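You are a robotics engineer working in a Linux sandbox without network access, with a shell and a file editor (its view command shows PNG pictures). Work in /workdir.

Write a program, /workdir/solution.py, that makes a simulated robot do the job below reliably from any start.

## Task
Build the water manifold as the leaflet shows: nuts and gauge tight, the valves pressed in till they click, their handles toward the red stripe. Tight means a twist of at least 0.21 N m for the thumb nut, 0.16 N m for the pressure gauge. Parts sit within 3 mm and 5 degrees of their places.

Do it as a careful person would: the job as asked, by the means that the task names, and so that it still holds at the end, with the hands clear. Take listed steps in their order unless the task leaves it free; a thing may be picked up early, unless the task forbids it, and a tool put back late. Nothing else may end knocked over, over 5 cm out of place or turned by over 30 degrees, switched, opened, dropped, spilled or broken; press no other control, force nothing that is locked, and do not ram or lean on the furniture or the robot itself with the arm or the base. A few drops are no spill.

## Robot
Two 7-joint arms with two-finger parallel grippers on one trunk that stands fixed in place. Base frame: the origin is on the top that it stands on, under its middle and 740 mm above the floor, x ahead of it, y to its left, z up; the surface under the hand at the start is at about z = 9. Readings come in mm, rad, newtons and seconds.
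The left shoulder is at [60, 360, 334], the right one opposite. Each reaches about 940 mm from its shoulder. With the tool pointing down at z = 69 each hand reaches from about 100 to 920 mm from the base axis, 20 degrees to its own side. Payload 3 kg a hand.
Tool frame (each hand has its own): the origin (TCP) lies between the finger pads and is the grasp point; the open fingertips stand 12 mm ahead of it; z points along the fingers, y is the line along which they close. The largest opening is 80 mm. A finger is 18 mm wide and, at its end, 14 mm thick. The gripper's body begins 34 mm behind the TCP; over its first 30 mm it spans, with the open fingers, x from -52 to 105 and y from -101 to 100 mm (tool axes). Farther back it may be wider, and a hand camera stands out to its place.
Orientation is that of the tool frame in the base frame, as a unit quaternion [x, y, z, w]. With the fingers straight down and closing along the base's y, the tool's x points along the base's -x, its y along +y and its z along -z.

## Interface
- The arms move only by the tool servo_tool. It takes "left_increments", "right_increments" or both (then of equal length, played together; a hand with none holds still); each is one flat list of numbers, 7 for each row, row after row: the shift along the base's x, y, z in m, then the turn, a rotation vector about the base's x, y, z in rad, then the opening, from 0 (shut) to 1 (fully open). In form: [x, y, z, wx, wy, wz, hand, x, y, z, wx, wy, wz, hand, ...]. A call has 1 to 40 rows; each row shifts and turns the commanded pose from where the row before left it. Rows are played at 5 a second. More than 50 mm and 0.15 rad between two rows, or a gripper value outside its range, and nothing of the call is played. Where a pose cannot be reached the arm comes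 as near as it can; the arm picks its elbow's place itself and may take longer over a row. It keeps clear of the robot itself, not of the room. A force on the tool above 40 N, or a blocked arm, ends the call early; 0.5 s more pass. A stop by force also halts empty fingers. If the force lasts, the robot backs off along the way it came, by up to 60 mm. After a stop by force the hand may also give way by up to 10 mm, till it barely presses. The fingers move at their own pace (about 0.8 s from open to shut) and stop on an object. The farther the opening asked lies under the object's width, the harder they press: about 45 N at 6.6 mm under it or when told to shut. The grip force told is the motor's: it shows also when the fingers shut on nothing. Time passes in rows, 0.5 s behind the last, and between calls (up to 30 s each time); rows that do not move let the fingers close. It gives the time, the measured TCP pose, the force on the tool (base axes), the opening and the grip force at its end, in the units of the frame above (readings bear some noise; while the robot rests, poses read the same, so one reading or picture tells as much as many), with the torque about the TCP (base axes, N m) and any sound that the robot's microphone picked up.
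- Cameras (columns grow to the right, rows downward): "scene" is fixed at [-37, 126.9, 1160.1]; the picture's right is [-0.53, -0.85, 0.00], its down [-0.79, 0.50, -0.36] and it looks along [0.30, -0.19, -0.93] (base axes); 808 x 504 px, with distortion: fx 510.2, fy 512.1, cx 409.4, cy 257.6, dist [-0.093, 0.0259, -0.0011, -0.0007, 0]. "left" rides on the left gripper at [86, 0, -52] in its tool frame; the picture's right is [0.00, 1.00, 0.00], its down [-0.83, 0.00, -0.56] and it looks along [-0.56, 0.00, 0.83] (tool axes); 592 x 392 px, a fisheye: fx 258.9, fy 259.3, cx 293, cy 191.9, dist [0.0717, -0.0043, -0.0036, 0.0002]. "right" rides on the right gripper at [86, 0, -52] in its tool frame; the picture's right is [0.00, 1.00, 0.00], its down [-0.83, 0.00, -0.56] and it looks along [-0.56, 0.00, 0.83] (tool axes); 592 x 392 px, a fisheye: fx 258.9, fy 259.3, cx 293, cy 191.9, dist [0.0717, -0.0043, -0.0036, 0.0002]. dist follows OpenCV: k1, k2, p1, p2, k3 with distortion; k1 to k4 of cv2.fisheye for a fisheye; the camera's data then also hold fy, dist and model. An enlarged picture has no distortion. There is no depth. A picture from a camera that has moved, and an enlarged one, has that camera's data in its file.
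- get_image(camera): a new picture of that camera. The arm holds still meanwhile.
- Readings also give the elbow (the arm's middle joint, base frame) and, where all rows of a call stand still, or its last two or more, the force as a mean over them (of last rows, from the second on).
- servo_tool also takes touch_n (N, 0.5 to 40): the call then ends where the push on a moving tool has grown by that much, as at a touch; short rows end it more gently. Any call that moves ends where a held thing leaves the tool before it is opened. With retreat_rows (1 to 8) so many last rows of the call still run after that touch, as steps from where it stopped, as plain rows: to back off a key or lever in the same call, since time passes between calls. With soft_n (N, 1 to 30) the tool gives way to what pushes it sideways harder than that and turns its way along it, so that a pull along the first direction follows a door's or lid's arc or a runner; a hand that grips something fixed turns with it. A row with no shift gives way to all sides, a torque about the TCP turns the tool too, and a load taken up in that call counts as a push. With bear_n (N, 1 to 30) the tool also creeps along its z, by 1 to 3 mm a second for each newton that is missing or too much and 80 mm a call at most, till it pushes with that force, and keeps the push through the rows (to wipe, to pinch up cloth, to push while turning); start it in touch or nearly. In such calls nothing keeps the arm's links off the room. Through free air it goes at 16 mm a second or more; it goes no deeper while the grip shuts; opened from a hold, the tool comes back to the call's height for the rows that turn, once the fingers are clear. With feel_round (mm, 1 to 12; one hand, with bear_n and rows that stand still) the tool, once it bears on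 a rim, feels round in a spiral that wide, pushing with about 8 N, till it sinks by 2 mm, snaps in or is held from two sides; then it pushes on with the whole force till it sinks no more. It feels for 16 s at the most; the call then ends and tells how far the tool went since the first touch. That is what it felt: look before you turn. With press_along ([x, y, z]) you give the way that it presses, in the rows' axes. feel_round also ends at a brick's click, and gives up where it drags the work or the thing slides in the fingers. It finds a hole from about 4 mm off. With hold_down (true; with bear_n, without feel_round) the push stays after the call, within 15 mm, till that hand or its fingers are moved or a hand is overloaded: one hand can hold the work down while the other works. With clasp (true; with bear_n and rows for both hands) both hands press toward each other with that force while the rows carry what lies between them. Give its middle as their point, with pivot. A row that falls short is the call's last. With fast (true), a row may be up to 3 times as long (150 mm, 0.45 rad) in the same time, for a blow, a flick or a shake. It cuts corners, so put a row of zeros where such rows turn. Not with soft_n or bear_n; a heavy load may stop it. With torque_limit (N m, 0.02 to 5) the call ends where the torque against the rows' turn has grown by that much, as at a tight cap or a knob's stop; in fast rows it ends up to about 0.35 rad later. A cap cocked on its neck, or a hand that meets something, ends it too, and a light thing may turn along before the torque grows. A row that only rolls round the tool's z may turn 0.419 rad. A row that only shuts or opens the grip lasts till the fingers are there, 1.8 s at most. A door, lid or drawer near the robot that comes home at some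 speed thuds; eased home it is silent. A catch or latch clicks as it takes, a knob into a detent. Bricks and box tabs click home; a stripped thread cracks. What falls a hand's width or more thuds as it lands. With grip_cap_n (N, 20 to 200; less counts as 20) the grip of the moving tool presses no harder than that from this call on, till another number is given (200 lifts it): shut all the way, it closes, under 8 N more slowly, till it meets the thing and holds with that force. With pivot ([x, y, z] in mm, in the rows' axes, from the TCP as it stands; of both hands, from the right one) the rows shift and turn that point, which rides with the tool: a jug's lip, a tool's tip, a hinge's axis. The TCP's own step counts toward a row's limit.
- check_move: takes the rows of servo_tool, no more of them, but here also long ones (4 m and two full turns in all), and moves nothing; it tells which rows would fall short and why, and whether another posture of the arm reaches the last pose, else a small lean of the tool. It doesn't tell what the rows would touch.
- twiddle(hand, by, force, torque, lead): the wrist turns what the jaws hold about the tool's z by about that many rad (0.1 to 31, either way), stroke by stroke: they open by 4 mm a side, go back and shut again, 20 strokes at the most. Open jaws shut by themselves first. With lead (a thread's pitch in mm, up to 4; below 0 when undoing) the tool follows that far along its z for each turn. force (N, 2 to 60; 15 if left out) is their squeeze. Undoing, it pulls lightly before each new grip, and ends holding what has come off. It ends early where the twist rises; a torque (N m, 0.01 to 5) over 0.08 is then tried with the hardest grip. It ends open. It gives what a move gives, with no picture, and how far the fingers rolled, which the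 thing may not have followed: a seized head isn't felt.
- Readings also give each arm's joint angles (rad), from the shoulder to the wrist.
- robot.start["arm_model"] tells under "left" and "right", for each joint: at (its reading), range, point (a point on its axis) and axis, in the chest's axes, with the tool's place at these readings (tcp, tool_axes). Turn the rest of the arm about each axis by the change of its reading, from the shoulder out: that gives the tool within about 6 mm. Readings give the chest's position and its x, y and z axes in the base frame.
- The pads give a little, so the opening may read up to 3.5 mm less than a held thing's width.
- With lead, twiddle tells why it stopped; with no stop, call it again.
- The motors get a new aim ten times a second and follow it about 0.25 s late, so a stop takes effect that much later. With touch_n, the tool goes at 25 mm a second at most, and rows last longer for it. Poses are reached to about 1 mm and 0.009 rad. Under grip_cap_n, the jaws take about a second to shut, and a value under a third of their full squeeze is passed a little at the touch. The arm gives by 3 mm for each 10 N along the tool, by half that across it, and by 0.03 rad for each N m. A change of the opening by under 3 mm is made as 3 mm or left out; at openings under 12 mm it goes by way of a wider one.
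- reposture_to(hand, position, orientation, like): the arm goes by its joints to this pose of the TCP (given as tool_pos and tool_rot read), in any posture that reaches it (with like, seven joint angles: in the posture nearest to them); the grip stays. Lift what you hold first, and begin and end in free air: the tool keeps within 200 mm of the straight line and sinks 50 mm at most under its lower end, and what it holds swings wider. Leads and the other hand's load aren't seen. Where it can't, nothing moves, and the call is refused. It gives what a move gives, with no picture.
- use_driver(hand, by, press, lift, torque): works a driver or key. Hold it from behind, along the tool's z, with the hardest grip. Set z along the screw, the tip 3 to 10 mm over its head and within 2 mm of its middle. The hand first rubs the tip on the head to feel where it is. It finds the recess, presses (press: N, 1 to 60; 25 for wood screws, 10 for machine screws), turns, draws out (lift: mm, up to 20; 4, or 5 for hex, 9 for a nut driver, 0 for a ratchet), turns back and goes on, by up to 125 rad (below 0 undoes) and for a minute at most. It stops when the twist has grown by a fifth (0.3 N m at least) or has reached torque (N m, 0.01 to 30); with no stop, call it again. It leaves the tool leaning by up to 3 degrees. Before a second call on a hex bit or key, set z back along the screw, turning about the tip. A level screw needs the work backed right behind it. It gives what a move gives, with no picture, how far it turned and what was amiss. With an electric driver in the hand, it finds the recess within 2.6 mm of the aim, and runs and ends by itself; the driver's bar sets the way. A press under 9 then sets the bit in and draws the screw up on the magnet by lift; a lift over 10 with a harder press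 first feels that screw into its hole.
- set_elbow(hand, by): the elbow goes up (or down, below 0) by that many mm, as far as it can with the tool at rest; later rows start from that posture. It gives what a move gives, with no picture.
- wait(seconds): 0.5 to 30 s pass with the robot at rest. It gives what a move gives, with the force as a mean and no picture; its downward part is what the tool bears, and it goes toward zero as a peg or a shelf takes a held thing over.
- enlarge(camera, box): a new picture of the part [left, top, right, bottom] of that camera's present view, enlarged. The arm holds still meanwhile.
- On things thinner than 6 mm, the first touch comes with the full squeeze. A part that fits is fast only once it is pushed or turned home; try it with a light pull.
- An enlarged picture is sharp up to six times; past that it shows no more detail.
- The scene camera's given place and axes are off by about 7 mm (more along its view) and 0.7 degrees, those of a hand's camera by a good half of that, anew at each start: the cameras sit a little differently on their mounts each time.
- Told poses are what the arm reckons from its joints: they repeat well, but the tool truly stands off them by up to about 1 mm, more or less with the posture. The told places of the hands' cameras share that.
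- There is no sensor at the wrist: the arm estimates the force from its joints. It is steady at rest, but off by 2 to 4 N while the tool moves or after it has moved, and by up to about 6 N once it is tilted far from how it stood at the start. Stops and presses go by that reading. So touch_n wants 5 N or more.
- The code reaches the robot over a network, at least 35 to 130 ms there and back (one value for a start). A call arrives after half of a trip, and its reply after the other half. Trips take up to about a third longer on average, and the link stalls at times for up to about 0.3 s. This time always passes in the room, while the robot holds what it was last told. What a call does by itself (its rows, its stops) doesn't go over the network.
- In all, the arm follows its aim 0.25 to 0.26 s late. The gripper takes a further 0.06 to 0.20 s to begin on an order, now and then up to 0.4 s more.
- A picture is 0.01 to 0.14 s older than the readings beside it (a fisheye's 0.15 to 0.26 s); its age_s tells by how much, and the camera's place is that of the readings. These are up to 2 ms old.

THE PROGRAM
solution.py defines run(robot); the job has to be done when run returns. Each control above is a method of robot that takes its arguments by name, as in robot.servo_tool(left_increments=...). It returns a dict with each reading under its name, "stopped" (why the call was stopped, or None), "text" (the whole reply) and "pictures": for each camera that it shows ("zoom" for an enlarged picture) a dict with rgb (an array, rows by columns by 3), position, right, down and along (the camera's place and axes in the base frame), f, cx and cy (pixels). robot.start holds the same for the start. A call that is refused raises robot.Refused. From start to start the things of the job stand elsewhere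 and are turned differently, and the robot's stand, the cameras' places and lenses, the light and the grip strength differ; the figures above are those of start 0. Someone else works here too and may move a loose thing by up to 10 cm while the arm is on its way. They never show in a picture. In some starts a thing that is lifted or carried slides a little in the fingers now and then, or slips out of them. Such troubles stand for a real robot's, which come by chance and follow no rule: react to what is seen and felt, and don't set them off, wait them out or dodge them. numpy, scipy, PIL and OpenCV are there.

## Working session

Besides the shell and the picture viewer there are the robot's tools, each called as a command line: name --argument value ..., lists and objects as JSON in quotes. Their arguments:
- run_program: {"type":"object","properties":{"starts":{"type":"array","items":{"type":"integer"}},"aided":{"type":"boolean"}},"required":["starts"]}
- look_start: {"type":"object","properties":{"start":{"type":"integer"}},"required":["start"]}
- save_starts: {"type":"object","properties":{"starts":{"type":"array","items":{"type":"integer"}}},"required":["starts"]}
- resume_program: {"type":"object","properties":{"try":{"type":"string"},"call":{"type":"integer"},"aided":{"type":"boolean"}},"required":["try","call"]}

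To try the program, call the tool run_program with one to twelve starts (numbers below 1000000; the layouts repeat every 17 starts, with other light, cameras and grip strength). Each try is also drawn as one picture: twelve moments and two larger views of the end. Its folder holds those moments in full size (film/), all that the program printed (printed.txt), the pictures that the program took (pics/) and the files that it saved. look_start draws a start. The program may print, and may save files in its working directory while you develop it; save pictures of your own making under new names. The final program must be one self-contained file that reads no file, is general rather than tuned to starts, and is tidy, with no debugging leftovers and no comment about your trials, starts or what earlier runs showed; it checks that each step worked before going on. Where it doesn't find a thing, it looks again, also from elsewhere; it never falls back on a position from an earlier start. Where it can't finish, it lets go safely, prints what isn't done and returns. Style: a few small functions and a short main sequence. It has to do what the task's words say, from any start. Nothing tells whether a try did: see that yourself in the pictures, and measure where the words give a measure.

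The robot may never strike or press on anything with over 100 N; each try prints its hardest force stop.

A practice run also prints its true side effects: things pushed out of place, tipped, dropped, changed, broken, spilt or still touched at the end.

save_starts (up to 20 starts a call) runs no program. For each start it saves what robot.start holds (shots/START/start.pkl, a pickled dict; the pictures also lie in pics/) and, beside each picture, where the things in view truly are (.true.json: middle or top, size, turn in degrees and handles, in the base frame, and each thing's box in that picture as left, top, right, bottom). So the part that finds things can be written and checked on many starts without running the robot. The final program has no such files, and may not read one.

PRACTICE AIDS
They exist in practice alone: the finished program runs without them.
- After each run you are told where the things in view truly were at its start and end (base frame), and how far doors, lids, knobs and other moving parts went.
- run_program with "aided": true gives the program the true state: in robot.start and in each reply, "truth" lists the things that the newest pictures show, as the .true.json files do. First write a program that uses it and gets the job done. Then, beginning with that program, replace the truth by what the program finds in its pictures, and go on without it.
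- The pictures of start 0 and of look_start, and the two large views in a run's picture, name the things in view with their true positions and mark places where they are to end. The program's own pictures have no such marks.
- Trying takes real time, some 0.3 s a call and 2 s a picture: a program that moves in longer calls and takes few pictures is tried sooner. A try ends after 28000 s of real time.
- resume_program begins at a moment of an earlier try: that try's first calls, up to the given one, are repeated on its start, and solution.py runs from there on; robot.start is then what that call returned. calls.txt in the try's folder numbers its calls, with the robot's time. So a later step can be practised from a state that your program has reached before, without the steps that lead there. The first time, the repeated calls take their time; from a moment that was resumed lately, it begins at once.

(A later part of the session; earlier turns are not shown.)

```bash
cd /workdir && cat src/geom.py src/shapes.py src/view.py
```

```text
import contextlib
import dataclasses
import functools
import itertools
import math

import cv2
import numpy as np
from numpy.linalg import inv, norm
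from scipy import ndimage
from scipy.optimize import least_squares
from scipy.spatial import ConvexHull
from scipy.spatial.transform import Rotation

# ---------------------------------------------------------------- poses (4x4, mm)

X, Y, Z = np.eye(3)


def pose(p=(0, 0, 0), turn=(0, 0, 0)):
    """Pose from a position and a rotation vector or matrix."""
    T = np.eye(4)
    turn = np.asarray(turn, float)
    T[:3, :3] = turn if turn.ndim == 2 else cv2.Rodrigues(turn.copy())[0]
    T[:3, 3] = p
    return T


def shift(x=0.0, y=0.0, z=0.0):
    return pose((x, y, z))


def spin(axis, angle):
    return pose(turn=np.asarray(axis) * angle)


def shifts(points):
    return np.eye(4) + np.pad(np.asarray(points, float)[:, :, None], ((0, 0), (0, 1), (3, 0)))


def apply(T, points):
    return np.asarray(points, float) @ T[:3, :3].T + T[:3, 3]


def rotvec(T):
    return Rotation.from_matrix(T[:3, :3]).as_rotvec()


def unit(v):
    return v / np.maximum(norm(v, axis=-1, keepdims=True), 1e-9)


def heading(v):
    return math.atan2(v[1], v[0])


def apart(A, B):
    """Distance (mm) and angle (rad) between two poses."""
    return norm(A[:3, 3] - B[:3, 3]), norm(rotvec(inv(A) @ B))


# ---------------------------------------------------------------- shapes


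class Solid:
    """A convex piece of a thing, of one colour."""

    def __init__(self, colour, points):
        self.colour, self.hull = colour, ConvexHull(points)
        self.points = self.hull.points[self.hull.vertices]
        self.planes = np.unique(self.hull.equations.round(4), axis=0)
        self.centre = self.points.mean(0)
        self.radius = norm(self.points - self.centre, axis=1).max()

    def height(self, points):
        """How far the points stand over each face."""
        return points @ self.planes[:, :3].T + self.planes[:, 3]

    def entry(self, eye, rays):
        """How far along each ray the solid begins (inf: missed)."""
        speed = rays @ self.planes[:, :3].T
        t = -self.height(eye) / np.where(np.abs(speed) < 1e-9, 1e-9, speed)
        near, far = np.where(speed < 0, t, 0).max(1), np.where(speed >= 0, t, np.inf).min(1)
        return np.where(near < far, near, np.inf)

    def outline(self, eye, step):
        """Points on the outline as seen from eye, and the outward directions there."""
        front = self.hull.equations @ [*eye, 1] > 0
        face, corner = np.nonzero(front[:, None] & ~front[self.hull.neighbors])
        a, b = (self.hull.points[self.hull.simplices[face, (corner + k) % 3]] for k in (1, 2))
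        out = np.cross(b - a, unit((a + b) / 2 - eye))
        lengths = norm(out, axis=1) + 1e-9
        ends = np.cumsum(lengths)
        s = np.arange(step / 2, lengths.sum(), step)
        i = np.searchsorted(ends, s)
        points = b[i] + (a - b)[i] * ((ends[i] - s) / lengths[i])[:, None]
        return points, unit(out[i]) * np.sign(((points - self.centre) * out[i]).sum(1, keepdims=True))


def box(colour, x, y, z, bevel=0.0):
    corners = np.array(list(itertools.product(x, y, z)), float)
    inward = np.sign(corners.mean(0) - corners) * bevel
    return Solid(colour, np.vstack([corners + inward * (1 - axis) for axis in np.eye(3)]))


def mirrored(points, sides=(1,)):
    """A plain solid from its corners on the +y side."""
    return Solid(None, [(sx * x, sy * y, z) for x, y, z in points for sx in sides for sy in (1, -1)])


def rod(colour, width, span, at=(0, 0), along=2, bevel=0.0, sides=28):
    angles = np.arange(sides) * 2 * np.pi / sides
    rings = [(width / 2, span[0] + bevel), (width / 2, span[1] - bevel),
             (width / 2 - bevel, span[0]), (width / 2 - bevel, span[1])]
    points = [(at[0] + r * np.cos(a), at[1] + r * np.sin(a), h) for r, h in rings for a in angles]
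    return Solid(colour, np.roll(points, along + 1, axis=1))


def gaps(shape, poses, things, far=60.0):
    """The room (mm, at most far) between a shape at each of its poses and the things."""
    poses = np.asarray(poses).reshape(-1, 4, 4)
    room, centres, radii = np.full(len(poses), float(far)), np.array([a.centre for a in shape]), [a.radius for a in shape]
    for solids, T in things:
        M = inv(T) @ poses
        places = centres @ M[:, :3, :3].swapaxes(1, 2) + M[:, None, :3, 3]
        for b in solids:
            close = b.height(places).max(-1) - radii < room[:, None]
            for k in np.flatnonzero(close.any(0)):
                a, near = shape[k], close[:, k]
                R, t = M[near, :3, :3], M[near, None, :3, 3]
                split = np.maximum(b.height(a.points @ R.swapaxes(1, 2) + t).min(1).max(1),
                                   a.height((b.points - t) @ R).min(1).max(1))
                room[near] = np.minimum(room[near], split)
    return room


@functools.cache
def hand_shape(gap, back=0):
    """Fingers, body, camera and wrist in the tool frame, with the space they pass as they draw back that far."""
    profile = [(9, 0, 12), (9, 14, 12), (9, 14, -2), (11, 0, -34), (11, 27, -34)]
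    shape = [Solid(None, [(sx * x, sy * (gap / 2 + y), z) for x, y, z in profile for sx in (1, -1)]) for sy in (1, -1)]
    shape += [mirrored([(17, 98, -34), (21, 102, -42), (24, 102, -160), (44, 20, -160)], (1, -1)),
              mirrored([(20, 15, -104), (70, 15, -62), (92, 15, -48), (103, 15, -48), (114, 15, -72), (94, 15, -90)]),
              box(None, (-53, -20), (-19, 19), (-100, -45), 1), rod(None, 100, (-260, -108), sides=12)]
    return [Solid(None, np.vstack([solid.points, solid.points - back * Z])) for solid in shape]


def bar_shape(colour):
    shape = [box(colour, (-14.6, 14.6), (-160, 159.5), (0.2, 29.7), 0.6),
             rod("brass", 26.2, (159.5, 167.5), (15, 0), 1), rod("brass", 20.6, (167.5, 185.2), (15, 0), 1, 0.7)]
    shape += [box(colour, (-18.5, 18.5), (y - 3, y + 3), (0.2, 30.8), 0.4) for y in (-118.7, 118.7)]
    for y in PORTS:
        shape += [rod(colour, 28, (29.7, 45), (0, y), bevel=0.5), rod("bore", 15.9, (44.9, 45.05), (0, y))]
    if colour == "blue":
        shape += [rod("brass", 24.6, (29.7, 45.3), (0, GAUGE_PORT), bevel=0.5),
                  rod("bore", 12.2, (45.2, 45.35), (0, GAUGE_PORT))]
    return shape


def valve_shape(colour):
    return [rod("brass", 15.3, (0, 14.7), bevel=1), rod("brass", 24.5, (14.7, 19)),
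            box(colour, (-11.7, 11.7), (-11.7, 11.7), (19, 50.5), 1.2), rod(colour, 22, (50.5, 66.8), bevel=1),
            rod("pale", 18, (66.8, 67)), rod(colour, 10, (67, 67.05)), rod("brass", 8.5, (11.7, 18), (0, 35), 0),
            box("pale", (18, 23.8), (-5.3, 5.3), (20, 54.6), 0.8)]


def plate_shape():
    """x runs from the red stripe to the blue one, y toward the inlets."""
    shape = [box("grey", (-103, 103), (-190, 190), (0, 18)),
             box("blue", (70.2, 91.8), (-19.8, 109.8), (18, 18.1)), box("red", (-91.8, -70.2), (-19.8, 109.8), (18, 18.1))]
    for y in STUDS:
        span = (y - 11.8, y + 11.8)
        shape += [box("dark", x, span, (18, top), 0.6) for x, top in
                  [((-69.8, 69.8), 26.2), ((-29.1, 29.1), 43.7), ((61, 69.7), 43.7), ((-69.7, -61), 43.7)]]
        shape.append(rod("pale", 8.2, (43.7, 79.5), (0, y), bevel=1))
    return shape


STUDS, PORTS, GAUGE_PORT = (135.0, -135.0), (91.8, 35.8, -20.2), -83.3
PLATE = plate_shape()
STRAP = [box("pale", (-67.8, 67.8), (-12, 12), (16.8, 16.9)), box("pale", (-61.8, 61.8), (-12, 12), (8.8, 8.9)),
         box("steel", (-67.8, 67.8), (-12, 12), (8.9, 16.8)), rod("bore", 9.4, (8.75, 16.95)),
         box("steel", (61.8, 67.8), (-12, 12), (0, 8.9)), box("steel", (-67.8, -61.8), (-12, 12), (0, 8.9))]
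NUT = [rod("brass", 17, (0, 7)), rod("dark", 31.3, (7, 18.9), bevel=0.3)]
GAUGE = [rod("brass", 11.5, (0, 8)), rod("brass", 19, (8, 19.5)), rod("pale", 49, (19.5, 19.6)),
         rod("steel", 50, (19.6, 41.7)), rod("pale", 49.4, (41.7, 41.8))]
BLOCK = [box("brown", (-108, 108), (-108, 108), (0, 20))]
LEAFLET = [Solid("print", [(x, y, z) for x, z in [(0, 0), (134, 265), (193, 0)] for y in (-210, 210)])]
TABLE = [box("wood", (-2000, 2000), (-2000, 2000), (-100, 0))]
WALLS = [box(None, (480, 900), (-2000, 2000), (0, 1500)), box(None, (-1000, 900), (-1200, -800), (0, 1500)),
         box(None, (140, 900), (-2000, 2000), (730, 1500))]
POLE = [rod(None, 104, (0, 90), sides=12), box(None, (-120, 72), (-36, 36), (90, 122)),
        box(None, (-200, 25), (-45, 45), (122, 1200))]
FOOT = [Solid(None, np.vstack([rod(None, 148, (0, 20), sides=16).points, rod(None, 120, (20, 140), sides=16).points])),
        mirrored([(-155, 70, 0), (-155, 70, 90), (-15, 96, 0), (-15, 96, 25), (-60, 96, 25), (0, 60, 140)]),
        rod(None, 120, (140, 390), sides=16)]


# ---------------------------------------------------------------- pictures

TONES = {"red": (162, 52, 47), "blue": (57, 92, 137), "brass": (182, 142, 57), "pale": (207, 200, 192),
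         "dark": (67, 65, 64), "brown": (132, 102, 72), "bore": (32, 32, 34), "print": (200, 195, 188),
         "grey": (142, 142, 138), "wood": (202, 177, 132), "steel": (150, 130, 100)}


class View:
    """One picture with the pose of its camera."""

    def __init__(self, picture, mount=np.eye(4)):
        axes = np.array([picture["right"], picture["down"], picture["along"]]).T
        self.told = pose(picture["position"], Rotation.from_matrix(axes).as_matrix())
        self.T = self.told @ mount
        self.rgb = picture["rgb"]
        self.soft = cv2.GaussianBlur(self.rgb.astype(np.float32), (0, 0), 0.8) + 12
        self.f = np.array([picture["f"], picture.get("fy", picture["f"])])
        self.centre = np.array([picture["cx"], picture["cy"]])
        self.dist = picture["dist"] if picture.get("model") == "fisheye" else None

    def bend(self, angle):
        """Image radius, in focal lengths, of a ray this far off the axis."""
        if self.dist is None:
            return np.tan(np.minimum(angle, 1.5))
        return angle * np.polyval([*self.dist[::-1], 1], np.minimum(angle, 1.5) ** 2)

    def project(self, points, camera=None):
        p = apply(inv(self.T if camera is None else camera), points)
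        r = np.hypot(p[..., 0], p[..., 1]) + 1e-9
        return self.centre + self.f * p[..., :2] * (self.bend(np.arctan2(r, p[..., 2])) / r)[..., None]

    def rays(self, pixels):
        q = (np.asarray(pixels, float) - self.centre) / self.f
        angles = np.linspace(0, 1.5, 1500)
        angle = np.interp(norm(q, axis=-1), self.bend(angles), angles)[..., None]
        return np.concatenate([unit(q) * np.sin(angle), np.cos(angle)], -1) @ self.T[:3, :3].T

    def on_level(self, pixels, z):
        rays = self.rays(pixels)
        return self.T[:3, 3] + rays * ((z - self.T[2, 3]) / rays[..., 2:])

    def inside(self, pixels, margin=2):
        return ((pixels > margin) & (pixels < np.array(self.rgb.shape[1::-1]) - margin - 1)).all(-1)

    def sample(self, image, pixels):
        return cv2.remap(image, pixels.astype(np.float32), None, cv2.INTER_LINEAR, borderMode=cv2.BORDER_REPLICATE)


def first_hit(things, eye, rays):
    """The depth and the solid that each ray meets first; eye is one point, or one for each ray."""
    depth, met = np.full(len(rays), np.inf), np.full(len(rays), None)
    for solids, T in things:
        origins, ways = np.broadcast_arrays(apply(inv(T), eye), rays @ T[:3, :3])
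        for solid in solids:
            towards = solid.centre - origins
            i = np.flatnonzero((towards ** 2).sum(1) - (towards * ways).sum(1) ** 2 < solid.radius ** 2)
            if len(i):
                entry = solid.entry(origins[i], ways[i])
                nearer = entry < depth[i]
                depth[i[nearer]], met[i[nearer]] = entry[nearer], solid
    return depth, met


def visible_outline(view, shape, T, others, step):
    """Outline points that nothing hides, their outward directions, and how the colour changes there."""
    eye, things = view.T[:3, 3], [(shape, T), *others]
    rims = [(solid, *solid.outline(apply(inv(T), eye), step)) for solid in shape if solid.colour != "steel"]
    points, out = (np.vstack([rim[k] for rim in rims]) for k in (1, 2))
    owner, depth = np.concatenate([[rim[0]] * len(rim[1]) for rim in rims]), norm(apply(T, points) - eye, axis=1)
    (near, on), (next_to, beside) = (first_hit(things, eye, unit(apply(T, points + side * out) - eye)) for side in (-0.2, 1))
    own, shown, other = (np.array([solid.colour if solid else "wood" for solid in solids], object) for solids in (owner, on, beside))
    keep = (view.inside(view.project(apply(T, points)), 4) & ((on == owner) | (near > depth - 1) & (shown == own)) & (next_to > depth - 8)
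            & (own != other) & np.isin(other, list(TONES)))
    change = np.log([np.divide(TONES[a], TONES[b]) for a, b in zip(own[keep], other[keep])]).reshape(-1, 3)
    return points[keep], out[keep], unit(change - 0.7 * change.mean(1, keepdims=True))


def find_edges(view, shape, T, others, reach, step):
    """For each outline point the nearby place in the picture where its colour ends."""
    points, out, change = visible_outline(view, shape, T, others, step)
    if not len(points):
        return points, np.zeros((0, 2)), np.zeros((0, 2)), np.zeros(0)
    pixels = view.project(apply(T, points))
    per_mm = view.project(apply(T, points + out)) - pixels
    scale = norm(per_mm, axis=1)
    n = int(np.clip(reach * np.median(scale), 3, 40)) + 3
    offsets = np.arange(-n, n + 1)
    lines = view.sample(view.soft, pixels[:, None] + offsets[None, :, None] * unit(per_mm)[:, None])
    fall = -np.gradient(np.einsum("ijk,ik->ij", np.log(lines), change), axis=1)
    best = (fall * (1 - 0.5 * (offsets / n) ** 2))[:, 3:-3].argmax(1) + 3
    rows, about = np.arange(len(best))[:, None], best[:, None] + np.arange(-3, 4)
    steps = np.abs(np.diff(lines[rows, about], axis=1)).sum(2) ** 2 + 1e-6
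    place = offsets[best] + steps @ np.arange(-2.5, 3) / steps.sum(1)
    a, b, c = fall[rows, about[:, 2:5]].T
    weight = np.clip((b - 0.006) / 0.02, 0, 1) * (b >= np.maximum(a, c))
    return points, pixels + place[:, None] * unit(per_mm), per_mm / scale[:, None] ** 2, weight


def misfit(view, edges, T, camera=None):
    """How far (mm) each outline point lies from the edge that was found for it."""
    points, pixels, normal, _ = edges
    return ((view.project(apply(T, points), camera) - pixels) * normal).sum(1)
```

```bash
cd /workdir && cat src/see.py src/kin.py src/arm.py
```

```text
# ---------------------------------------------------------------- recognising things

COLOURS = ["red", "blue", "brass", "pale", "dark", "brown", "bore", "print"]
SHOWS_AS = {"grey": "pale", "steel": "pale"}
SIGHTS = np.array([(math.cos(2.4 * k) * math.sqrt(1 - z * z), math.sin(2.4 * k) * math.sqrt(1 - z * z), z)
                   for k, z in enumerate(np.linspace(1, -1, 160))])


def covered(view, things):
    """For each colour the pixels where the things show it, or show something that is no part of the job."""
    height, width = view.rgb.shape[:2]
    pixels = np.stack(np.meshgrid(np.arange(1, width + 2, 3), np.arange(1, height + 2, 3)), -1)
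    met = first_hit(things, view.T[:3, 3], view.rays(pixels).reshape(-1, 3))[1]
    masks = np.zeros((len(met), len(COLOURS)), np.uint8)
    for solid in set(met) - {None}:
        colour = SHOWS_AS.get(solid.colour, solid.colour)
        masks[met == solid] = [colour in (None, "print", c) or (c == "print" and colour != "wood") for c in COLOURS]
    masks = ndimage.maximum_filter(masks.reshape(*pixels.shape[:2], -1), (3, 3, 1))
    return masks.repeat(3, 0).repeat(3, 1)[:height, :width] > 0


def colour_maps(view):
    """For each colour how much each pixel speaks for it (1) or against it (-1)."""
    red, green, blue = np.moveaxis(np.log(view.soft), 2, 0)
    tones = np.dstack([(red + green + blue) / 3, red - green, green - blue])
    lit = tones[tones[..., 0] > np.median(tones[..., 0]) - 0.3]
    wood = np.median(lit[lit[:, 2] > np.percentile(lit[:, 2], 97) - 0.13], 0)
    light, redness, yellowness = np.moveaxis(tones - wood, 2, 0)
    is_red, is_blue = (redness - 0.3) / 0.15, (-redness - yellowness - 0.55) / 0.15
    plain = np.minimum((-yellowness - 0.085) / 0.04, np.minimum(-is_red, -is_blue))
    maps = dict(red=is_red, blue=is_blue, brass=(yellowness - 0.2) / 0.1, bore=(-light - 0.6) / 0.2,
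                pale=np.minimum(plain, (light + 0.5) / 0.1), dark=np.minimum(plain + 0.5, (-light - 0.25) / 0.1),
                brown=np.minimum((redness - light / 3 - 0.1) / 0.05, -plain), print=np.max([plain, is_red, is_blue], 0))
    in_circle = view.rays(np.stack(np.meshgrid(*map(np.arange, light.shape[::-1])), -1)) @ view.T[:3, 2] > 0.45
    return np.dstack([maps[c] for c in COLOURS]).clip(-1, 1) * in_circle[..., None]


class Looks:
    """How a shape looks from all sides: points on it with their colours, and a rim of points beside it."""

    def __init__(self, shape, step):
        corners = np.vstack([solid.points for solid in shape])
        self.shape, self.centre = shape, (corners.min(0) + corners.max(0)) / 2
        self.radius = norm(corners - self.centre, axis=1).max()
        main = max(shape, key=lambda solid: solid.hull.volume)
        self.colour, self.heart = SHOWS_AS.get(main.colour, main.colour), main.centre
        self.corners, self.step = corners[ConvexHull(corners).vertices], step

    @functools.cache
    def seen_from(self, k):
        across = unit(np.cross(SIGHTS[k], (0.31, 0.73, 0.61)))
        steps = np.arange(-self.radius - self.step, self.radius + 2 * self.step, self.step)
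        grid = self.centre + steps[:, None, None] * across + steps[:, None] * np.cross(SIGHTS[k], across)
        start = grid.reshape(-1, 3) + 2 * self.radius * SIGHTS[k]
        depth, met = first_hit([(self.shape, np.eye(4))], start, np.tile(-SIGHTS[k], (len(start), 1)))
        on = np.isfinite(depth)
        depth = ndimage.minimum_filter(depth.reshape(grid.shape[:2]), 3).ravel().clip(np.where(on, depth, 0))
        rim = np.isfinite(depth) & ~on
        points = np.vstack([start[i] - depth[i, None] * SIGHTS[k] for i in (on, rim)])
        colours = [solid.colour for solid in met[on]] + [self.colour] * rim.sum()
        weights = [0.2 if solid.colour == "steel" else 1 for solid in met[on]] + [-0.7] * rim.sum()
        return points, np.array([COLOURS.index(SHOWS_AS.get(c, c)) for c in colours]), np.array(weights)

    def match(self, views, poses):
        """For each pose the evidence for it and how much could have been seen, both in whole sights."""
        evidence, seen = np.zeros((2, len(poses)))
        usual = np.abs(self.seen_from(0)[2]).sum()
        for view in views:
            eyes = np.einsum("ni,nij->nj", view.T[:3, 3] - poses[:, :3, 3], poses[:, :3, :3]) - self.centre
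            sights, middles = (eyes @ SIGHTS.T).argmax(1), poses[:, :3, :3] @ self.centre + poses[:, :3, 3]
            worth = np.clip((330 + self.radius ** 2 / 200 - norm((middles - view.T[:3, 3])[:, :2], axis=1)) / 120, 0, 1)
            for k in np.unique(sights[worth > 0]):
                (points, colours, weights), i = self.seen_from(int(k)), (sights == k) & (worth > 0)
                pixels = view.project(points @ poses[i, :3, :3].swapaxes(1, 2) + poses[i, None, :3, 3])
                column, row = np.moveaxis(np.rint(pixels).astype(int), 2, 0)
                inside = view.inside(pixels, 0)
                values = view.maps[row * inside, column * inside, colours] * inside
                evidence[i] += values @ weights * worth[i] / usual
                seen[i] += (values != 0) @ np.abs(weights) * worth[i] / usual
        return evidence, seen

    def share(self, views, T):
        """The evidence for a pose as a share of what could be seen."""
        evidence, seen = self.match(views, T[None])
        return evidence[0] / max(seen[0], 0.5)

    def distinct(self, views, poses, count):
        """The best matching poses that differ from one another."""
        poses, kept = poses[np.argsort(-self.match(views, poses)[0])], []
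        marks = np.array([[*solid.centre, 1] for solid in self.shape] + [[*self.corners[0], 1]] * (len(self.shape) == 1)) @ poses.swapaxes(1, 2)
        while len(poses) and len(kept) < count:
            kept.append(poses[0])
            differs = norm(marks - marks[0], axis=2).max(1) > 8
            poses, marks = poses[differs], marks[differs]
        return np.array(kept)

    def moved(self, poses, steps):
        """The poses after shifts (mm) and turns (in 1/50 rad) about the shape's middle."""
        result = np.array(poses)
        result[..., :3, :3] = Rotation.from_rotvec(steps[..., 3:] / 50).as_matrix() @ poses[..., :3, :3]
        result[..., :3, 3] += (poses - result)[..., :3, :3] @ self.centre + steps[..., :3]
        return result

    def climb(self, views, poses, slack):
        """Improve the match of each pose by small random steps along a few of its own axes."""
        rng, count = np.random.default_rng(0), len(poses)
        spread = np.repeat([8 + self.radius / 6, min(20, 800 / self.radius)], 3)
        for reach in np.geomspace(1, 0.1, 12):
            steps = rng.normal(size=(count, 24, 6)) * spread * reach * (rng.random((count, 24, 6)) < 0.35)
            steps = (steps.reshape(count, 48, 3) @ poses[:, :3, :3].swapaxes(1, 2)).reshape(-1, 6) @ slack.T
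            steps[::24] = 0
            trials = self.moved(np.repeat(poses, 24, 0), steps)
            poses = trials[24 * np.arange(count) + self.match(views, trials)[0].reshape(count, 24).argmax(1)]
        return poses

    def fit(self, views, T, others, slack, reaches=(4, 2, 1.2)):
        """The pose near T whose outline fits the edges in the pictures, and the share of the outline that does."""
        def misfits(x):
            return np.concatenate([misfit(view, found, self.moved(T, slack @ x)) for view, found in zip(views, edges)])

        x = np.zeros(6)
        for reach in reaches:
            edges = [find_edges(view, self.shape, self.moved(T, slack @ x), others + view.robot, reach, min(self.step / 3, 3))
                     for view in views]
            weights = np.concatenate([found[3] for found in edges])
            if len(weights) < 12:
                return T, 0.0
            x = robust_fit(misfits, x, weights, reach)
        return self.moved(T, slack @ x), float(np.mean(weights * (np.abs(misfits(x)) < reaches[-1] / 2)))


def robust_fit(misfits, x, weights, reach):
    """The small x that makes the weighted misfits least, heeding little those that are far off."""
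    for _ in range(3):
        heed = np.sqrt(weights / (1 + (misfits(x) * 3 / reach) ** 2))
        x = least_squares(lambda x: np.concatenate([misfits(x) * heed, 0.1 * x]), x, method="lm", max_nfev=8 * len(x)).x
    return x


def slack_along(T, shares):
    """How freely (0 to 1) a pose may shift along and turn about the axes of T."""
    return np.kron(np.eye(2), T[:3, :3]) * shares


FREE, LEVEL = np.eye(6), np.diag([1, 1, .004, .002, .002, 1])


# ---------------------------------------------------------------- kinematics


class Chain:
    """The joints of one arm."""

    def __init__(self, model, chest):
        self.at, self.axis = np.array(model["at"]), unit(np.array(model["axis"]) @ chest[:3, :3].T)
        self.point = apply(chest, model["point"])
        self.low, self.high = (np.array(model["range"]) + (0.03, -0.03)).T
        self.tool = chest @ pose(model["tcp"], Rotation.from_matrix(np.array(model["tool_axes"]).T).as_matrix())
        self.rest = np.array([0, 0, 0, 2.1, 0, 1.0, (self.low[6] + self.high[6]) / 2])

    def forward(self, q):
        """Tool poses, joint places and joint axes for rows of joint angles."""
        T = np.tile(np.eye(4), (len(q), 1, 1))
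        points, axes = [], []
        for axis, point, angle in zip(self.axis, self.point, (q - self.at).T):
            points.append(T[:, :3, :3] @ point + T[:, :3, 3])
            axes.append(T[:, :3, :3] @ axis)
            step = np.tile(np.eye(4), (len(q), 1, 1))
            step[:, :3, :3] = Rotation.from_rotvec(angle[:, None] * axis).as_matrix()
            step[:, :3, 3] = point - step[:, :3, :3] @ point
            T = T @ step
        return T @ self.tool, np.stack(points, 1), np.stack(axes, 1)

    def follow(self, goals, q, rounds=40):
        """Joint angles near q that reach the goals, and whether they do."""
        q = np.clip(q, self.low, self.high)
        for k in range(rounds + 1):
            T, points, axes = self.forward(q)
            turn = Rotation.from_matrix(goals[:, :3, :3] @ T[:, :3, :3].swapaxes(1, 2)).as_rotvec()
            error = np.hstack([(goals - T)[:, :3, 3] / 400, turn])
            if k == rounds:
                return q, np.abs(error).max(1) < 0.003
            J = np.concatenate([np.cross(axes, T[:, None, :3, 3] - points) / 400, axes], 2).swapaxes(1, 2)
            room = np.clip(np.stack([q - self.low, self.high - q]) + 0.08, 0, 0.6)
            ease = (k < rounds - 8) * np.clip(
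                (self.rest - q) * [.02, 0, .15, 0, .05, 0, .02] + 0.03 * (1 / room[0] - 1 / room[1]), -0.3, 0.3)
            wanted = error[..., None] - J @ ease[..., None]
            move = ease + (J.swapaxes(1, 2) @ np.linalg.solve(J @ J.swapaxes(1, 2) + 1e-3 * np.eye(6), wanted))[..., 0]
            q = np.clip(q + move / np.maximum(1, np.abs(move).max(1, keepdims=True) / 0.4), self.low, self.high)

    def strain(self, q):
        """How awkward a posture is: far from rest, near a limit or nearly stretched."""
        room = np.minimum(q - self.low, self.high - q)
        return ((q - self.rest) ** 2 @ [.1, .1, .3, .1, .15, .1, .05] + (np.maximum(0.3 - room, 0) ** 2).sum(-1) * 25
                + np.maximum(1.0 - q[..., 3], 0) ** 2 * 20)

    def postures(self, goals):
        """For each goal the postures that reach it, at many rolls of the last joint (nan: none)."""
        (tool,), (points,), (axes,) = self.forward(np.zeros((1, 7)))
        signs, roll = axes.sum(1).round(), np.linspace(self.low[6], self.high[6], 48)
        unroll = np.array([tool[:3, :3] @ apply(spin(-axes[6], angle), np.eye(3)).T for angle in roll])
        R = goals[:, None, :3, :3] @ unroll
        wrist = goals[:, None, :3, 3] + R @ (points[5] - points[6]) + (goals[:, None, :3, :3] @ ((points[6] - tool[:3, 3]) @ tool[:3, :3]))
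        x, y, z = np.einsum("nkij,nki->jnk", R, points[1] - wrist)
        upper, lower = (points[[1, 5]] - points[3]) @ [1, 0, 1j]
        with np.errstate(invalid="ignore"):
            elbow = np.angle(lower / upper) % (2 * np.pi) - np.arccos(
                (abs(upper) ** 2 + abs(lower) ** 2 - x * x - y * y - z * z) / abs(2 * upper * lower))
            back = upper * np.exp(1j * elbow) - lower
            across = np.sqrt(back.real ** 2 - y * y) * np.array([1, -1])[:, None, None]
        twist, tip = np.angle(back.real * (across - 1j * y)), np.angle((x + 1j * z) * (across - 1j * back.imag) / 1j) + np.pi / 2
        forearm = np.nan_to_num(np.stack(np.broadcast_arrays(elbow, twist, tip), -1))
        R = R @ Rotation.from_euler("YZY", forearm.reshape(-1, 3)).inv().as_matrix().reshape(*twist.shape, 3, 3)
        q = [np.stack(np.broadcast_arrays(np.arctan2(s * R[..., 1, 2], s * R[..., 0, 2]), s * np.arccos(R[..., 2, 2].clip(-1, 1)),
                                          np.arctan2(s * R[..., 2, 1], -s * R[..., 2, 0]), elbow, twist, tip, roll * signs[6]), -1)
             for s in (1, -1)]
        return np.concatenate(np.concatenate(q), 1) * signs

    def solve(self, goals):
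        """The easiest posture for each goal and its strain (inf: out of reach)."""
        goals = np.array(goals).reshape(-1, 4, 4)
        q = self.postures(goals)
        strain = np.where(((q >= self.low) & (q <= self.high)).all(2), self.strain(q), np.inf)
        q, strain = np.nan_to_num(q[np.arange(len(q)), strain.argmin(1)]), strain.min(1)
        eased, reached = self.follow(goals, q, 16)
        better = reached & (self.strain(eased) < strain)
        return np.where(better[:, None], eased, q), np.where(better, self.strain(eased), strain)

    def links(self, q):
        """Centres of balls that enclose the arm: two at the shoulder, three to the elbow, four to the wrist, one past it."""
        T, points, axes = self.forward(q)
        shoulder, elbow, wrist = points[:, 1], points[:, 3], points[:, 5]
        return np.stack([shoulder + k * axes[:, 1] for k in (-60, 60)] + [shoulder + (elbow - shoulder) * k for k in (.3, .65, 1)]
                        + [elbow + (wrist - elbow) * k for k in (.25, .5, .75, 1)] + [T[:, :3, 3] - 205 * T[:, :3, 2]], 1)

    def tools(self, q):
        return self.forward(q)[0]


# ---------------------------------------------------------------- the arms

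LINK_RADIUS, ARMS_APART, BERTH, SWAY = 68, 200, 25, 0.25
BALL = [Solid(None, LINK_RADIUS * 1.12 * unit(np.array(list(itertools.product((-1, 0, 1), repeat=3)))))]


class Trouble(Exception):
    """A step did not work."""


class Arm:
    """One arm with its gripper and its camera."""

    def __init__(self, robot, readings, name):
        self.robot, self.readings, self.name = robot, readings, name
        chest = pose(readings["chest position"], np.array(readings["chest axes"]).T)
        self.chain = Chain(readings["arm_model"][name], chest)
        self.foot = (FOOT, shift(*self.chain.point[0, :2]))
        self.lens = View(readings["pictures"][name])
        self.camera = inv(self.T) @ self.lens.told
        self.mount = np.eye(4)
        self.opening = self.gap
        self.load, self.hold, self.width = None, None, 0

    def read(self, what):
        return np.array(self.readings[f"{self.name}_{what}"], float)

    @property
    def T(self):
        return pose(self.read("tool_pos"), Rotation.from_quat(self.read("tool_rot")).as_matrix())

    @property
    def q(self):
        return self.read("joint angles")

    @property
    def gap(self):
        return float(self.read("finger_gap"))

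    def shape(self, sway=0.0):
        """The hand and what it holds, which may tip by so much between the fingers, in the tool frame."""
        load = [Solid(None, np.vstack([apply(spin(Y, tip) @ inv(self.hold), self.load.kind.corners) for tip in (-sway, 0, sway)]))
                ] if self.load else []
        return hand_shape(round(self.gap)) + load

    def body(self, q):
        """The whole arm in a posture, as things."""
        return [(self.shape(), self.chain.tools(q[None])[0])] + [(BALL, pose(p)) for p in self.chain.links(q[None])[0]]

    def call(self, control, **arguments):
        try:
            reply = getattr(self.robot, control)(**arguments)
        except self.robot.Refused as refusal:
            raise Trouble(f"{control} was refused: {refusal}") from None
        self.readings.update(reply)
        return reply

    def play(self, step, turn, count, **guards):
        row = [*np.divide(step, 1000), *turn, min(self.opening / 80, 1)]
        return self.call("servo_tool", **{f"{self.name}_increments": [float(v) for v in row] * count}, **guards)

    def rest(self, seconds=0.5):
        return self.call("wait", seconds=seconds)

    def grip(self, opening):
        self.opening = opening
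        return self.play((0, 0, 0), (0, 0, 0), 3)

    def slide(self, goal, pace=5.0, **guards):
        """Move the tool straight to a pose, pace mm a row; the reply tells of a stop."""
        step, turn = (goal - self.T)[:3, 3], rotvec(goal @ inv(self.T))
        count = int(min(40, max(norm(step) / pace, norm(turn) * 100 / pace) + 1))
        return self.play(step / count, turn / count, count, **guards)

    def swing(self, q):
        """Move by the joints to the posture q."""
        goal = self.chain.tools(q[None])[0]
        reply = self.call("reposture_to", hand=self.name, position=goal[:3, 3].tolist(), like=q.tolist(),
                          orientation=Rotation.from_matrix(goal[:3, :3]).as_quat().tolist())
        if reply["stopped"] or apart(self.T, goal)[0] > 8:
            raise Trouble(f"the {self.name} arm stopped on its way: {reply['stopped']}")

    def picture(self, points=None):
        """A picture from the hand, enlarged on the points if some are given."""
        if points is None:
            return View(self.call("get_image", camera=self.name)["pictures"][self.name], self.mount)
        pixels = self.lens.project(points, self.T @ self.camera @ self.mount)
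        size = np.array(self.lens.rgb.shape[1::-1])
        middle = np.clip((pixels.min(0) + pixels.max(0)) / 2, 30, size - 30)
        half = np.clip(np.ptp(pixels, axis=0) / 2 + 12, 45, 170)
        frame = np.concatenate([np.maximum(middle - half, 0), np.minimum(middle + half, size)])
        return View(self.call("enlarge", camera=self.name, box=[int(v) for v in frame])["pictures"]["zoom"], self.mount)
```

```bash
cd /workdir && cat src/move.py src/find.py
```

```text
# ---------------------------------------------------------------- free moves

DOWN = spin(Y, np.pi)


class Cell:
    """The arms and what is known of the room."""

    def __init__(self, robot):
        readings = dict(robot.start)
        self.arms = [Arm(robot, readings, name) for name in ("left", "right")]
        self.fixtures = [(TABLE, np.eye(4)), (POLE, np.eye(4))]
        self.unseen = [([box(None, (100, 900), (-900, 1100), (0, 130)), box(None, (560, 900), (-900, 1100), (0, 255))],
                        np.eye(4)), (WALLS, shift(280, min(290, self.arms[1].T[1, 3] + 670)))]
        self.parts = []
        self.plate = None
        self.rng = np.random.default_rng(0)

    def other(self, arm):
        return self.arms[arm is self.arms[0]]

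    def things(self, without=None):
        """All that stands still."""
        held = [arm.load for arm in self.arms]
        return (self.fixtures + [arm.foot for arm in self.arms]
                + [(p.kind.shape, p.T) for p in self.parts if p.T is not None and p not in [without, *held]])

    def look(self, arm, points=None):
        """A picture from a hand that knows where the robot itself is in it."""
        view = arm.picture(points)
        view.arm, view.tool, other = arm, view.told @ inv(arm.camera), self.other(arm)
        view.robot = ([(hand_shape(round(arm.gap))[:3], view.tool), (hand_shape(round(other.gap)), other.T)]
                      + arm.body(arm.q)[1:8] + other.body(other.q)[1:])
        return view

    def room(self, arm, q, shape=None, without=None):
        """How much room the hand, its load and the links have in each posture, wherever the other arm is."""
        other, shape, things = self.other(arm), shape or arm.shape(SWAY), self.things(without) + self.unseen
        tools, links = arm.chain.tools(q), arm.chain.links(q)
        own = [(BALL, pose(arm.chain.point[1]))] + [(BALL, shifts(links[:, k])) for k in (2, 3, 4, 5)]
        return np.min([gaps(shape, tools, things + own, 100),
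                       gaps(shape, tools, [other.foot, (BALL, pose(other.chain.point[1]))], 100) - 12,
                       norm(links[:, :9] - other.chain.point[1], axis=2).min(1) - ARMS_APART,
                       links_room(links[:, 2:], [thing for thing in things if thing is not arm.foot])], 0)

    def between(self, arm, q, theirs):
        """The room between an arm in each posture and the other arm in the posture theirs."""
        hand, *balls = self.other(arm).body(theirs)
        shape, tools, links = arm.shape(), arm.chain.tools(q), arm.chain.links(q)
        return np.min([gaps(shape, tools, [hand], 100), gaps(shape, tools, balls, 100) - 12, links_room(links, [hand]) - 12,
                       *(norm(links[:, :9] - T[:3, 3], axis=2).min(1) - ARMS_APART for _, T in balls[:9])], 0)

    def room_now(self, arm, q):
        return np.minimum(self.room(arm, q), self.between(arm, q, self.other(arm).q))


def links_room(links, things):
    return np.min([solid.height(apply(inv(T), links)).max(2).min(1) for solids, T in things for solid in solids], 0) - LINK_RADIUS


def grow_way(cell, arm, ends, free):
    """Postures in short free steps from one end to the other: two trees grow toward each other till they meet."""
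    trees, stride = [[[end]] for end in ends], np.array([.05, .05, .05, .05, .1, .1, .12])
    for turn in range(80):
        mine, theirs = trees[turn % 2], trees[1 - turn % 2]
        tips, others = np.array([way[-1] for way in mine]), np.array([way[-1] for way in theirs])
        closest = np.argsort(norm((others[:, None] - tips) / stride, axis=2).min(1))[:3]
        aims = ends[0] + cell.rng.random((24, 1)) * (ends[1] - ends[0]) + cell.rng.normal(size=(24, 7)) * (0.4 + turn / 60)
        aims = np.vstack([others[closest], others[-4:], aims.clip(arm.chain.low, arm.chain.high)])
        nearest = norm((aims[:, None] - tips) / stride, axis=2).argmin(1)
        shares = np.arange(1, 13)[:, None] / np.abs((aims - tips[nearest]) / stride).max(1).clip(1)
        lines = tips[nearest] + shares.clip(0, 1)[..., None] * (aims - tips[nearest])
        for k, count in enumerate(free(lines.reshape(-1, 7)).reshape(12, -1).cumprod(0).sum(0)):
            if count and k < len(closest) and shares[count - 1, k] >= 1:
                return (mine[nearest[k]] + theirs[closest[k]][::-1])[::1 - 2 * (turn % 2)]
            if count:
                mine.append(mine[nearest[k]] + [lines[count - 1, k]])
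    raise Trouble(f"the {arm.name} arm has no free way")


def swing_to(cell, arm, goal):
    """Bring an arm to a posture by straight moves of its joints that touch nothing."""
    def free(q):
        need = (rooms - 3 + 50 * np.abs(q[:, None] - ends)[..., :4].max(2)).min(1).clip(None, BERTH)
        return (cell.room_now(arm, q) > need) & (arm.chain.tools(q)[:, 2, 3] > lowest - 20)

    def straight(a, b):
        q = np.linspace(a, b, int(np.abs(b - a).max() / 0.04) + 3)
        places = arm.chain.tools(q)[:, :3, 3]
        return (places[:, 2].min() > places[[0, -1], 2].min() - 35
                and norm(places - np.linspace(*places[[0, -1]], len(q)), axis=1).max() < 170 and free(q).all())

    ends = np.array([arm.q, goal])
    rooms, lowest = cell.room_now(arm, ends), arm.chain.tools(ends)[:, 2, 3].min()
    if rooms[1] < 1:
        raise Trouble(f"the {arm.name} arm has no room there")
    way = list(ends) if straight(*ends) else grow_way(cell, arm, ends, free)
    while len(way) > 1:
        way = way[next((k for k in range(len(way) - 1, 1, -1) if straight(way[0], way[k])), 1):]
        arm.swing(way[0])


def first_that_works(action, options):
    """Carry out the action with the first of the options with which it works; that option."""
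    for option in options:
        with contextlib.suppress(Trouble):
            action(*option)
            return option
    raise Trouble("no way was found")


def park(cell, arm, theirs):
    """Fold an arm up, out of the way of the postures that the other is going to pass."""
    q = np.array([[a, lean, 0, bend, 0, np.pi - lean - bend, roll] for a in np.radians(np.arange(-90, 91, 10))
                  for lean, bend in ((-0.5, 2.4), (-0.9, 2.4), (-0.8, 2.0)) for roll in (-1.5, 0)])
    q = q[cell.room_now(arm, q) > 10]
    rooms = np.array([cell.between(arm, q, posture) for posture in theirs])
    cost = np.abs(q - arm.q).sum(1) + 100 / rooms.clip(10).min(0) + 300 / rooms[-1].clip(1)
    first_that_works(swing_to, [(cell, arm, posture) for posture in q[np.argsort(cost)[:4]]])


def travel(cell, arm, q):
    """Bring an arm to a posture through free air; the other arm makes way."""
    other, swept = cell.other(arm), np.linspace(arm.q, q, 6)[1:]
    if cell.between(arm, swept, other.q).min() < 35:
        with contextlib.suppress(Trouble):
            park(cell, other, swept)
    swing_to(cell, arm, q)


def viewpoints(cell, arm, target, distance, leans):
    """Tool poses and postures that look at a point, the direction of each look, and its cost."""
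    sight = apply(arm.camera, [0, -0.12 * distance, distance])
    tools = np.array([pose(target) @ spin(Z, yaw) @ spin(Y, 0.48 - lean) @ DOWN @ pose(-sight)
                      for lean in leans for yaw in np.radians(np.arange(0, 360, 30) + cell.rng.uniform(0, 30))])
    q, strain = arm.chain.solve(tools)
    ways = unit((tools @ arm.camera)[:, :3, 3] - target)
    hidden = first_hit(cell.things(), target + 50 * ways, ways)[0] < distance
    cost = strain + 0.3 * np.abs(q - arm.q).max(1) + 10 * hidden + np.where(cell.room(arm, q) < BERTH, np.inf, 0)
    return tools, q, ways, cost


def go_look(cell, arms, target, distance, leans, extra=lambda tools, ways: 0):
    """Bring the best placed of the arms to where its camera looks at a point; that arm."""
    options = []
    for arm, farther in itertools.product(arms, (0, 130)):
        tools, q, ways, cost = viewpoints(cell, arm, np.array(target, float), distance + farther, leans)
        options += zip(cost + extra(tools, ways) + farther / 20, itertools.repeat(arm), q)
    options.sort(key=lambda option: option[0])
    _, arm, _ = first_that_works(travel, [(cell, arm, q) for cost, arm, q in options[:8] if cost < 40])
    arm.rest()
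    return arm


# ---------------------------------------------------------------- finding things


def mask_known(views, things):
    """Let the pictures speak only of what the things do not explain."""
    for view in views:
        view.maps = colour_maps(view) * ~covered(view, things + view.robot)


def rest_poses(kind, places):
    """The ways a part can lie with its main piece over each of the places."""
    poses = []
    for up in kind.ups:
        tilt = pose(turn=Rotation.align_vectors([Z], [up])[0].as_matrix())
        middle, lowest = apply(tilt, kind.heart), apply(tilt, kind.corners)[:, 2].min()
        poses += [spin(Z, k * np.pi / 12) @ shift(-middle[0], -middle[1], -lowest) @ tilt for k in range(24)]
    return (np.array([pose(place) for place in places])[:, None] @ poses).reshape(-1, 4, 4)


def best_poses(looks, views, poses, slack):
    """The three best matches that differ, from the given beginnings."""
    return looks.distinct(views, looks.climb(views, looks.distinct(views, poses, 14), slack), 3)


def grid(middle, reach, step):
    xs, ys = (np.arange(-r, r + 1, step) for r in reach)
    return np.stack(np.broadcast_arrays(xs[:, None], ys, 0), -1) + np.multiply(middle, (1, 1, 0))


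def find_fixture(looks, views, middle, reach):
    """The pose of something large that stands about square to the robot."""
    poses = np.array([pose(place, Z * angle) for place in grid(middle, reach, 20).reshape(-1, 3)
                      for angle in np.radians(np.arange(-30, 31, 10))])
    T = best_poses(looks, views, poses, LEVEL)[0]
    return T if looks.share(views, T) > 0.2 else None


def likely_places(colour, views, middle, reach):
    """Places about which the pictures show most of a colour."""
    points = grid(middle, reach, 4)
    votes = np.zeros(points.shape[:2])
    for height in (14, 32, 60):
        total, weight = np.zeros((2, *points.shape[:2]))
        for view in views:
            pixels = view.project(points + Z * height)
            value = view.sample(view.maps[..., COLOURS.index(colour)].copy(), pixels) * view.inside(pixels)
            nearness = (300 / norm(points - view.T[:3, 3], axis=2)) ** 4
            total, weight = total + value * nearness, weight + (value != 0) * nearness
        shown = ndimage.gaussian_filter(np.maximum(total / (weight + 0.03), 0), 3.3)
        votes = np.maximum(votes, shown - 0.7 * ndimage.gaussian_filter(shown, 10) - height / 1000)
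    peaks = (votes == ndimage.maximum_filter(votes, 7)) & (votes > 0.08)
    return points[peaks][np.argsort(-votes[peaks])]


def search(kind, views, others, places, *known):
    """The pose of the part of a kind that matches best about one of the places, or None."""
    def judged(T, slack):
        near = sorted(views, key=lambda view: -kind.match([view], T[None])[0][0])[:3]
        T, quality = kind.fit(near, T, others, slack, (5, 3, 2))
        unlikely = 0.2 * (slack is FREE) + max(0, abs(gaps(kind.shape, T, others)[0]) - 3) / 25
        return kind.share(views, T) + quality - unlikely, T

    floors = [(solids[:1], T) for solids, T in others if solids is TABLE or solids is BLOCK or solids is PLATE]
    places = places * [1, 1, 0] + 300 * Z
    places[:, 2] -= first_hit(floors, places, np.tile(-Z, (len(places), 1)))[0]
    poses = best_poses(kind, views, np.array([*rest_poses(kind, places), *known]), LEVEL)
    found = [judged(T, LEVEL) for T in poses]
    if max(score for score, _ in found) < 1.3:
        turns = [pose(turn=R) @ pose(-kind.heart) for R in Rotation.random(500, random_state=2).as_matrix()]
        middles = np.array([pose(apply(poses[0], kind.heart) * [1, 1, 0] + Z * height) for height in (20, 35, 50, 75)])
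        found += [judged(T, FREE) for T in best_poses(kind, views, (middles[:, None] @ turns).reshape(-1, 4, 4), FREE)]
    score, T = max(found, key=lambda pair: pair[0])
    note("search", kind.name, apply(T, kind.centre), T[2, :3], "score %.2f" % score, err(None, kind, T))
    return T if score > 0.68 else None


def find_plate(cell):
    looks = Looks(PLATE, 14)
    for arm, place in zip([*cell.arms, cell.arms[0]], [(340, 40, 0), (340, -200, 0), (340, 300, 0)]):
        view = cell.look(go_look(cell, [arm], place, 420, (0.1,)))
        mask_known([view], cell.fixtures)
        if (T := find_fixture(looks, [view], (330, 30, 0), (140, 440))) is not None:
            cell.plate = Part(Looks(PLATE, 6), looks.fit([view], T, [], LEVEL, (10, 6, 4))[0])
            cell.fixtures += [(PLATE, cell.plate.T), (WALLS, cell.plate.T)]
            cell.unseen.pop()
            return
    raise Trouble("the mounting plate is not to be seen")


def calibrate(cell, arm):
    """Learn from pictures of the plate how the hand's camera sits on its mount, and where the plate is."""
    plate, views = cell.plate, []
    for y, distance, lean in ((0, 330, 0.0), (-70, 240, 0.45), (70, 250, 0.5), (-30, 260, 0.25)):
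        def unlike_before(tools, ways):
            return 8 * (1 - ways[:, 2]) + sum(2 * np.maximum(0, tools[:, :3, 0] @ view.tool[:3, 0])
                                              + 2 * ways @ unit(view.T[:3, 3] - plate.T[:3, 3]) for view in views)

        with contextlib.suppress(Trouble):
            go_look(cell, [arm], apply(plate.T, (0, y, 30)), distance, (lean, lean + 0.3, lean + 0.55), unlike_before)
            views.append(cell.look(arm, apply(plate.T, list(itertools.product((-92, 92), (-150, 150), (18, 60))))))
    if len(views) < 2:
        raise Trouble(f"the {arm.name} camera cannot be brought to the plate")

    def state(x):
        return pose(x[:3] / 3, x[3:6] / 1500), plate.kind.moved(plate.T, LEVEL @ x[6:])

    def misfits(x):
        mount, T = state(x)
        return np.concatenate([misfit(view, found, T, view.told @ mount) for view, found in zip(views, edges)])

    x = np.zeros(12)
    for reach in (12, 7, 4, 2, 1.2):
        edges = [find_edges(view, PLATE, state(x)[1], view.robot, reach, 3) for view in views]
        x = robust_fit(misfits, x, np.concatenate([found[3] for found in edges]), reach)
        for view in views:
            view.T = view.told @ state(x)[0]
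    note("calib", arm.name, len(views), x[:3] / 3, np.degrees(x[3:6] / 1500), state(x)[1][:3, 3], np.median(np.abs(misfits(x))))
    arm.mount, plate.T[:] = state(x)


def overview(cell, offset=(0, 0)):
    """Pictures of the whole bench."""
    views = []
    for x, y in ((-110, -450), (170, -450), (170, -150), (-110, -150), (-110, 150), (170, 150), (170, 450), (-110, 450)):
        with contextlib.suppress(Trouble):
            place = apply(cell.plate.T, (x + offset[0], y + offset[1], 0))
            views.append(cell.look(go_look(cell, cell.arms, place, 380, (0.0, 0.3, 0.55), lambda _, ways: 18 * (1 - ways[:, 2]))))
    return views


def find_parts(cell, views, middle, reach):
    """Seek the parts whose place is not known."""
    mask_known(views, cell.things())
    for part in cell.parts:
        if part.T is None and len(places := likely_places(part.kind.colour, views, middle, reach)[:24]):
            part.T = search(part.kind, views, cell.things(), places)
            for view in views if part.T is not None else []:
                view.maps *= ~covered(view, [(part.kind.shape, part.T)])


def survey(cell):
    """Find the plate, what stands about it, and the parts."""
    find_plate(cell)
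    for arm in cell.arms:
        calibrate(cell, arm)
    views = overview(cell)
    mask_known(views, cell.things())
    for shape, step, place, reach in ((BLOCK, 14, (60, -340, 0), (80, 80)), (LEAFLET, 24, (260, 0, 0), (100, 160))):
        looks = Looks(shape, step)
        if (T := find_fixture(looks, views, apply(cell.plate.T, place), reach)) is None:
            raise Trouble("the parts' block or the leaflet is not to be seen")
        cell.fixtures.append((shape, looks.fit(views, T, cell.things(), LEVEL, (10, 5, 3))[0]))
        note("fixture", (inv(cell.plate.T) @ cell.fixtures[-1][1])[:3, 3], np.degrees(rotvec(cell.fixtures[-1][1])))
    cell.unseen.clear()
    cell.parts = [Part(kinds()[name]) for name, count in COUNTS.items() for _ in range(count)]
    find_parts(cell, views, apply(cell.plate.T, (40, 0, 0)), (340, 720))


COUNTS = {"red bar": 1, "blue bar": 1, "red valve": 3, "blue valve": 3, "strap": 2, "gauge": 1, "nut": 2}
```

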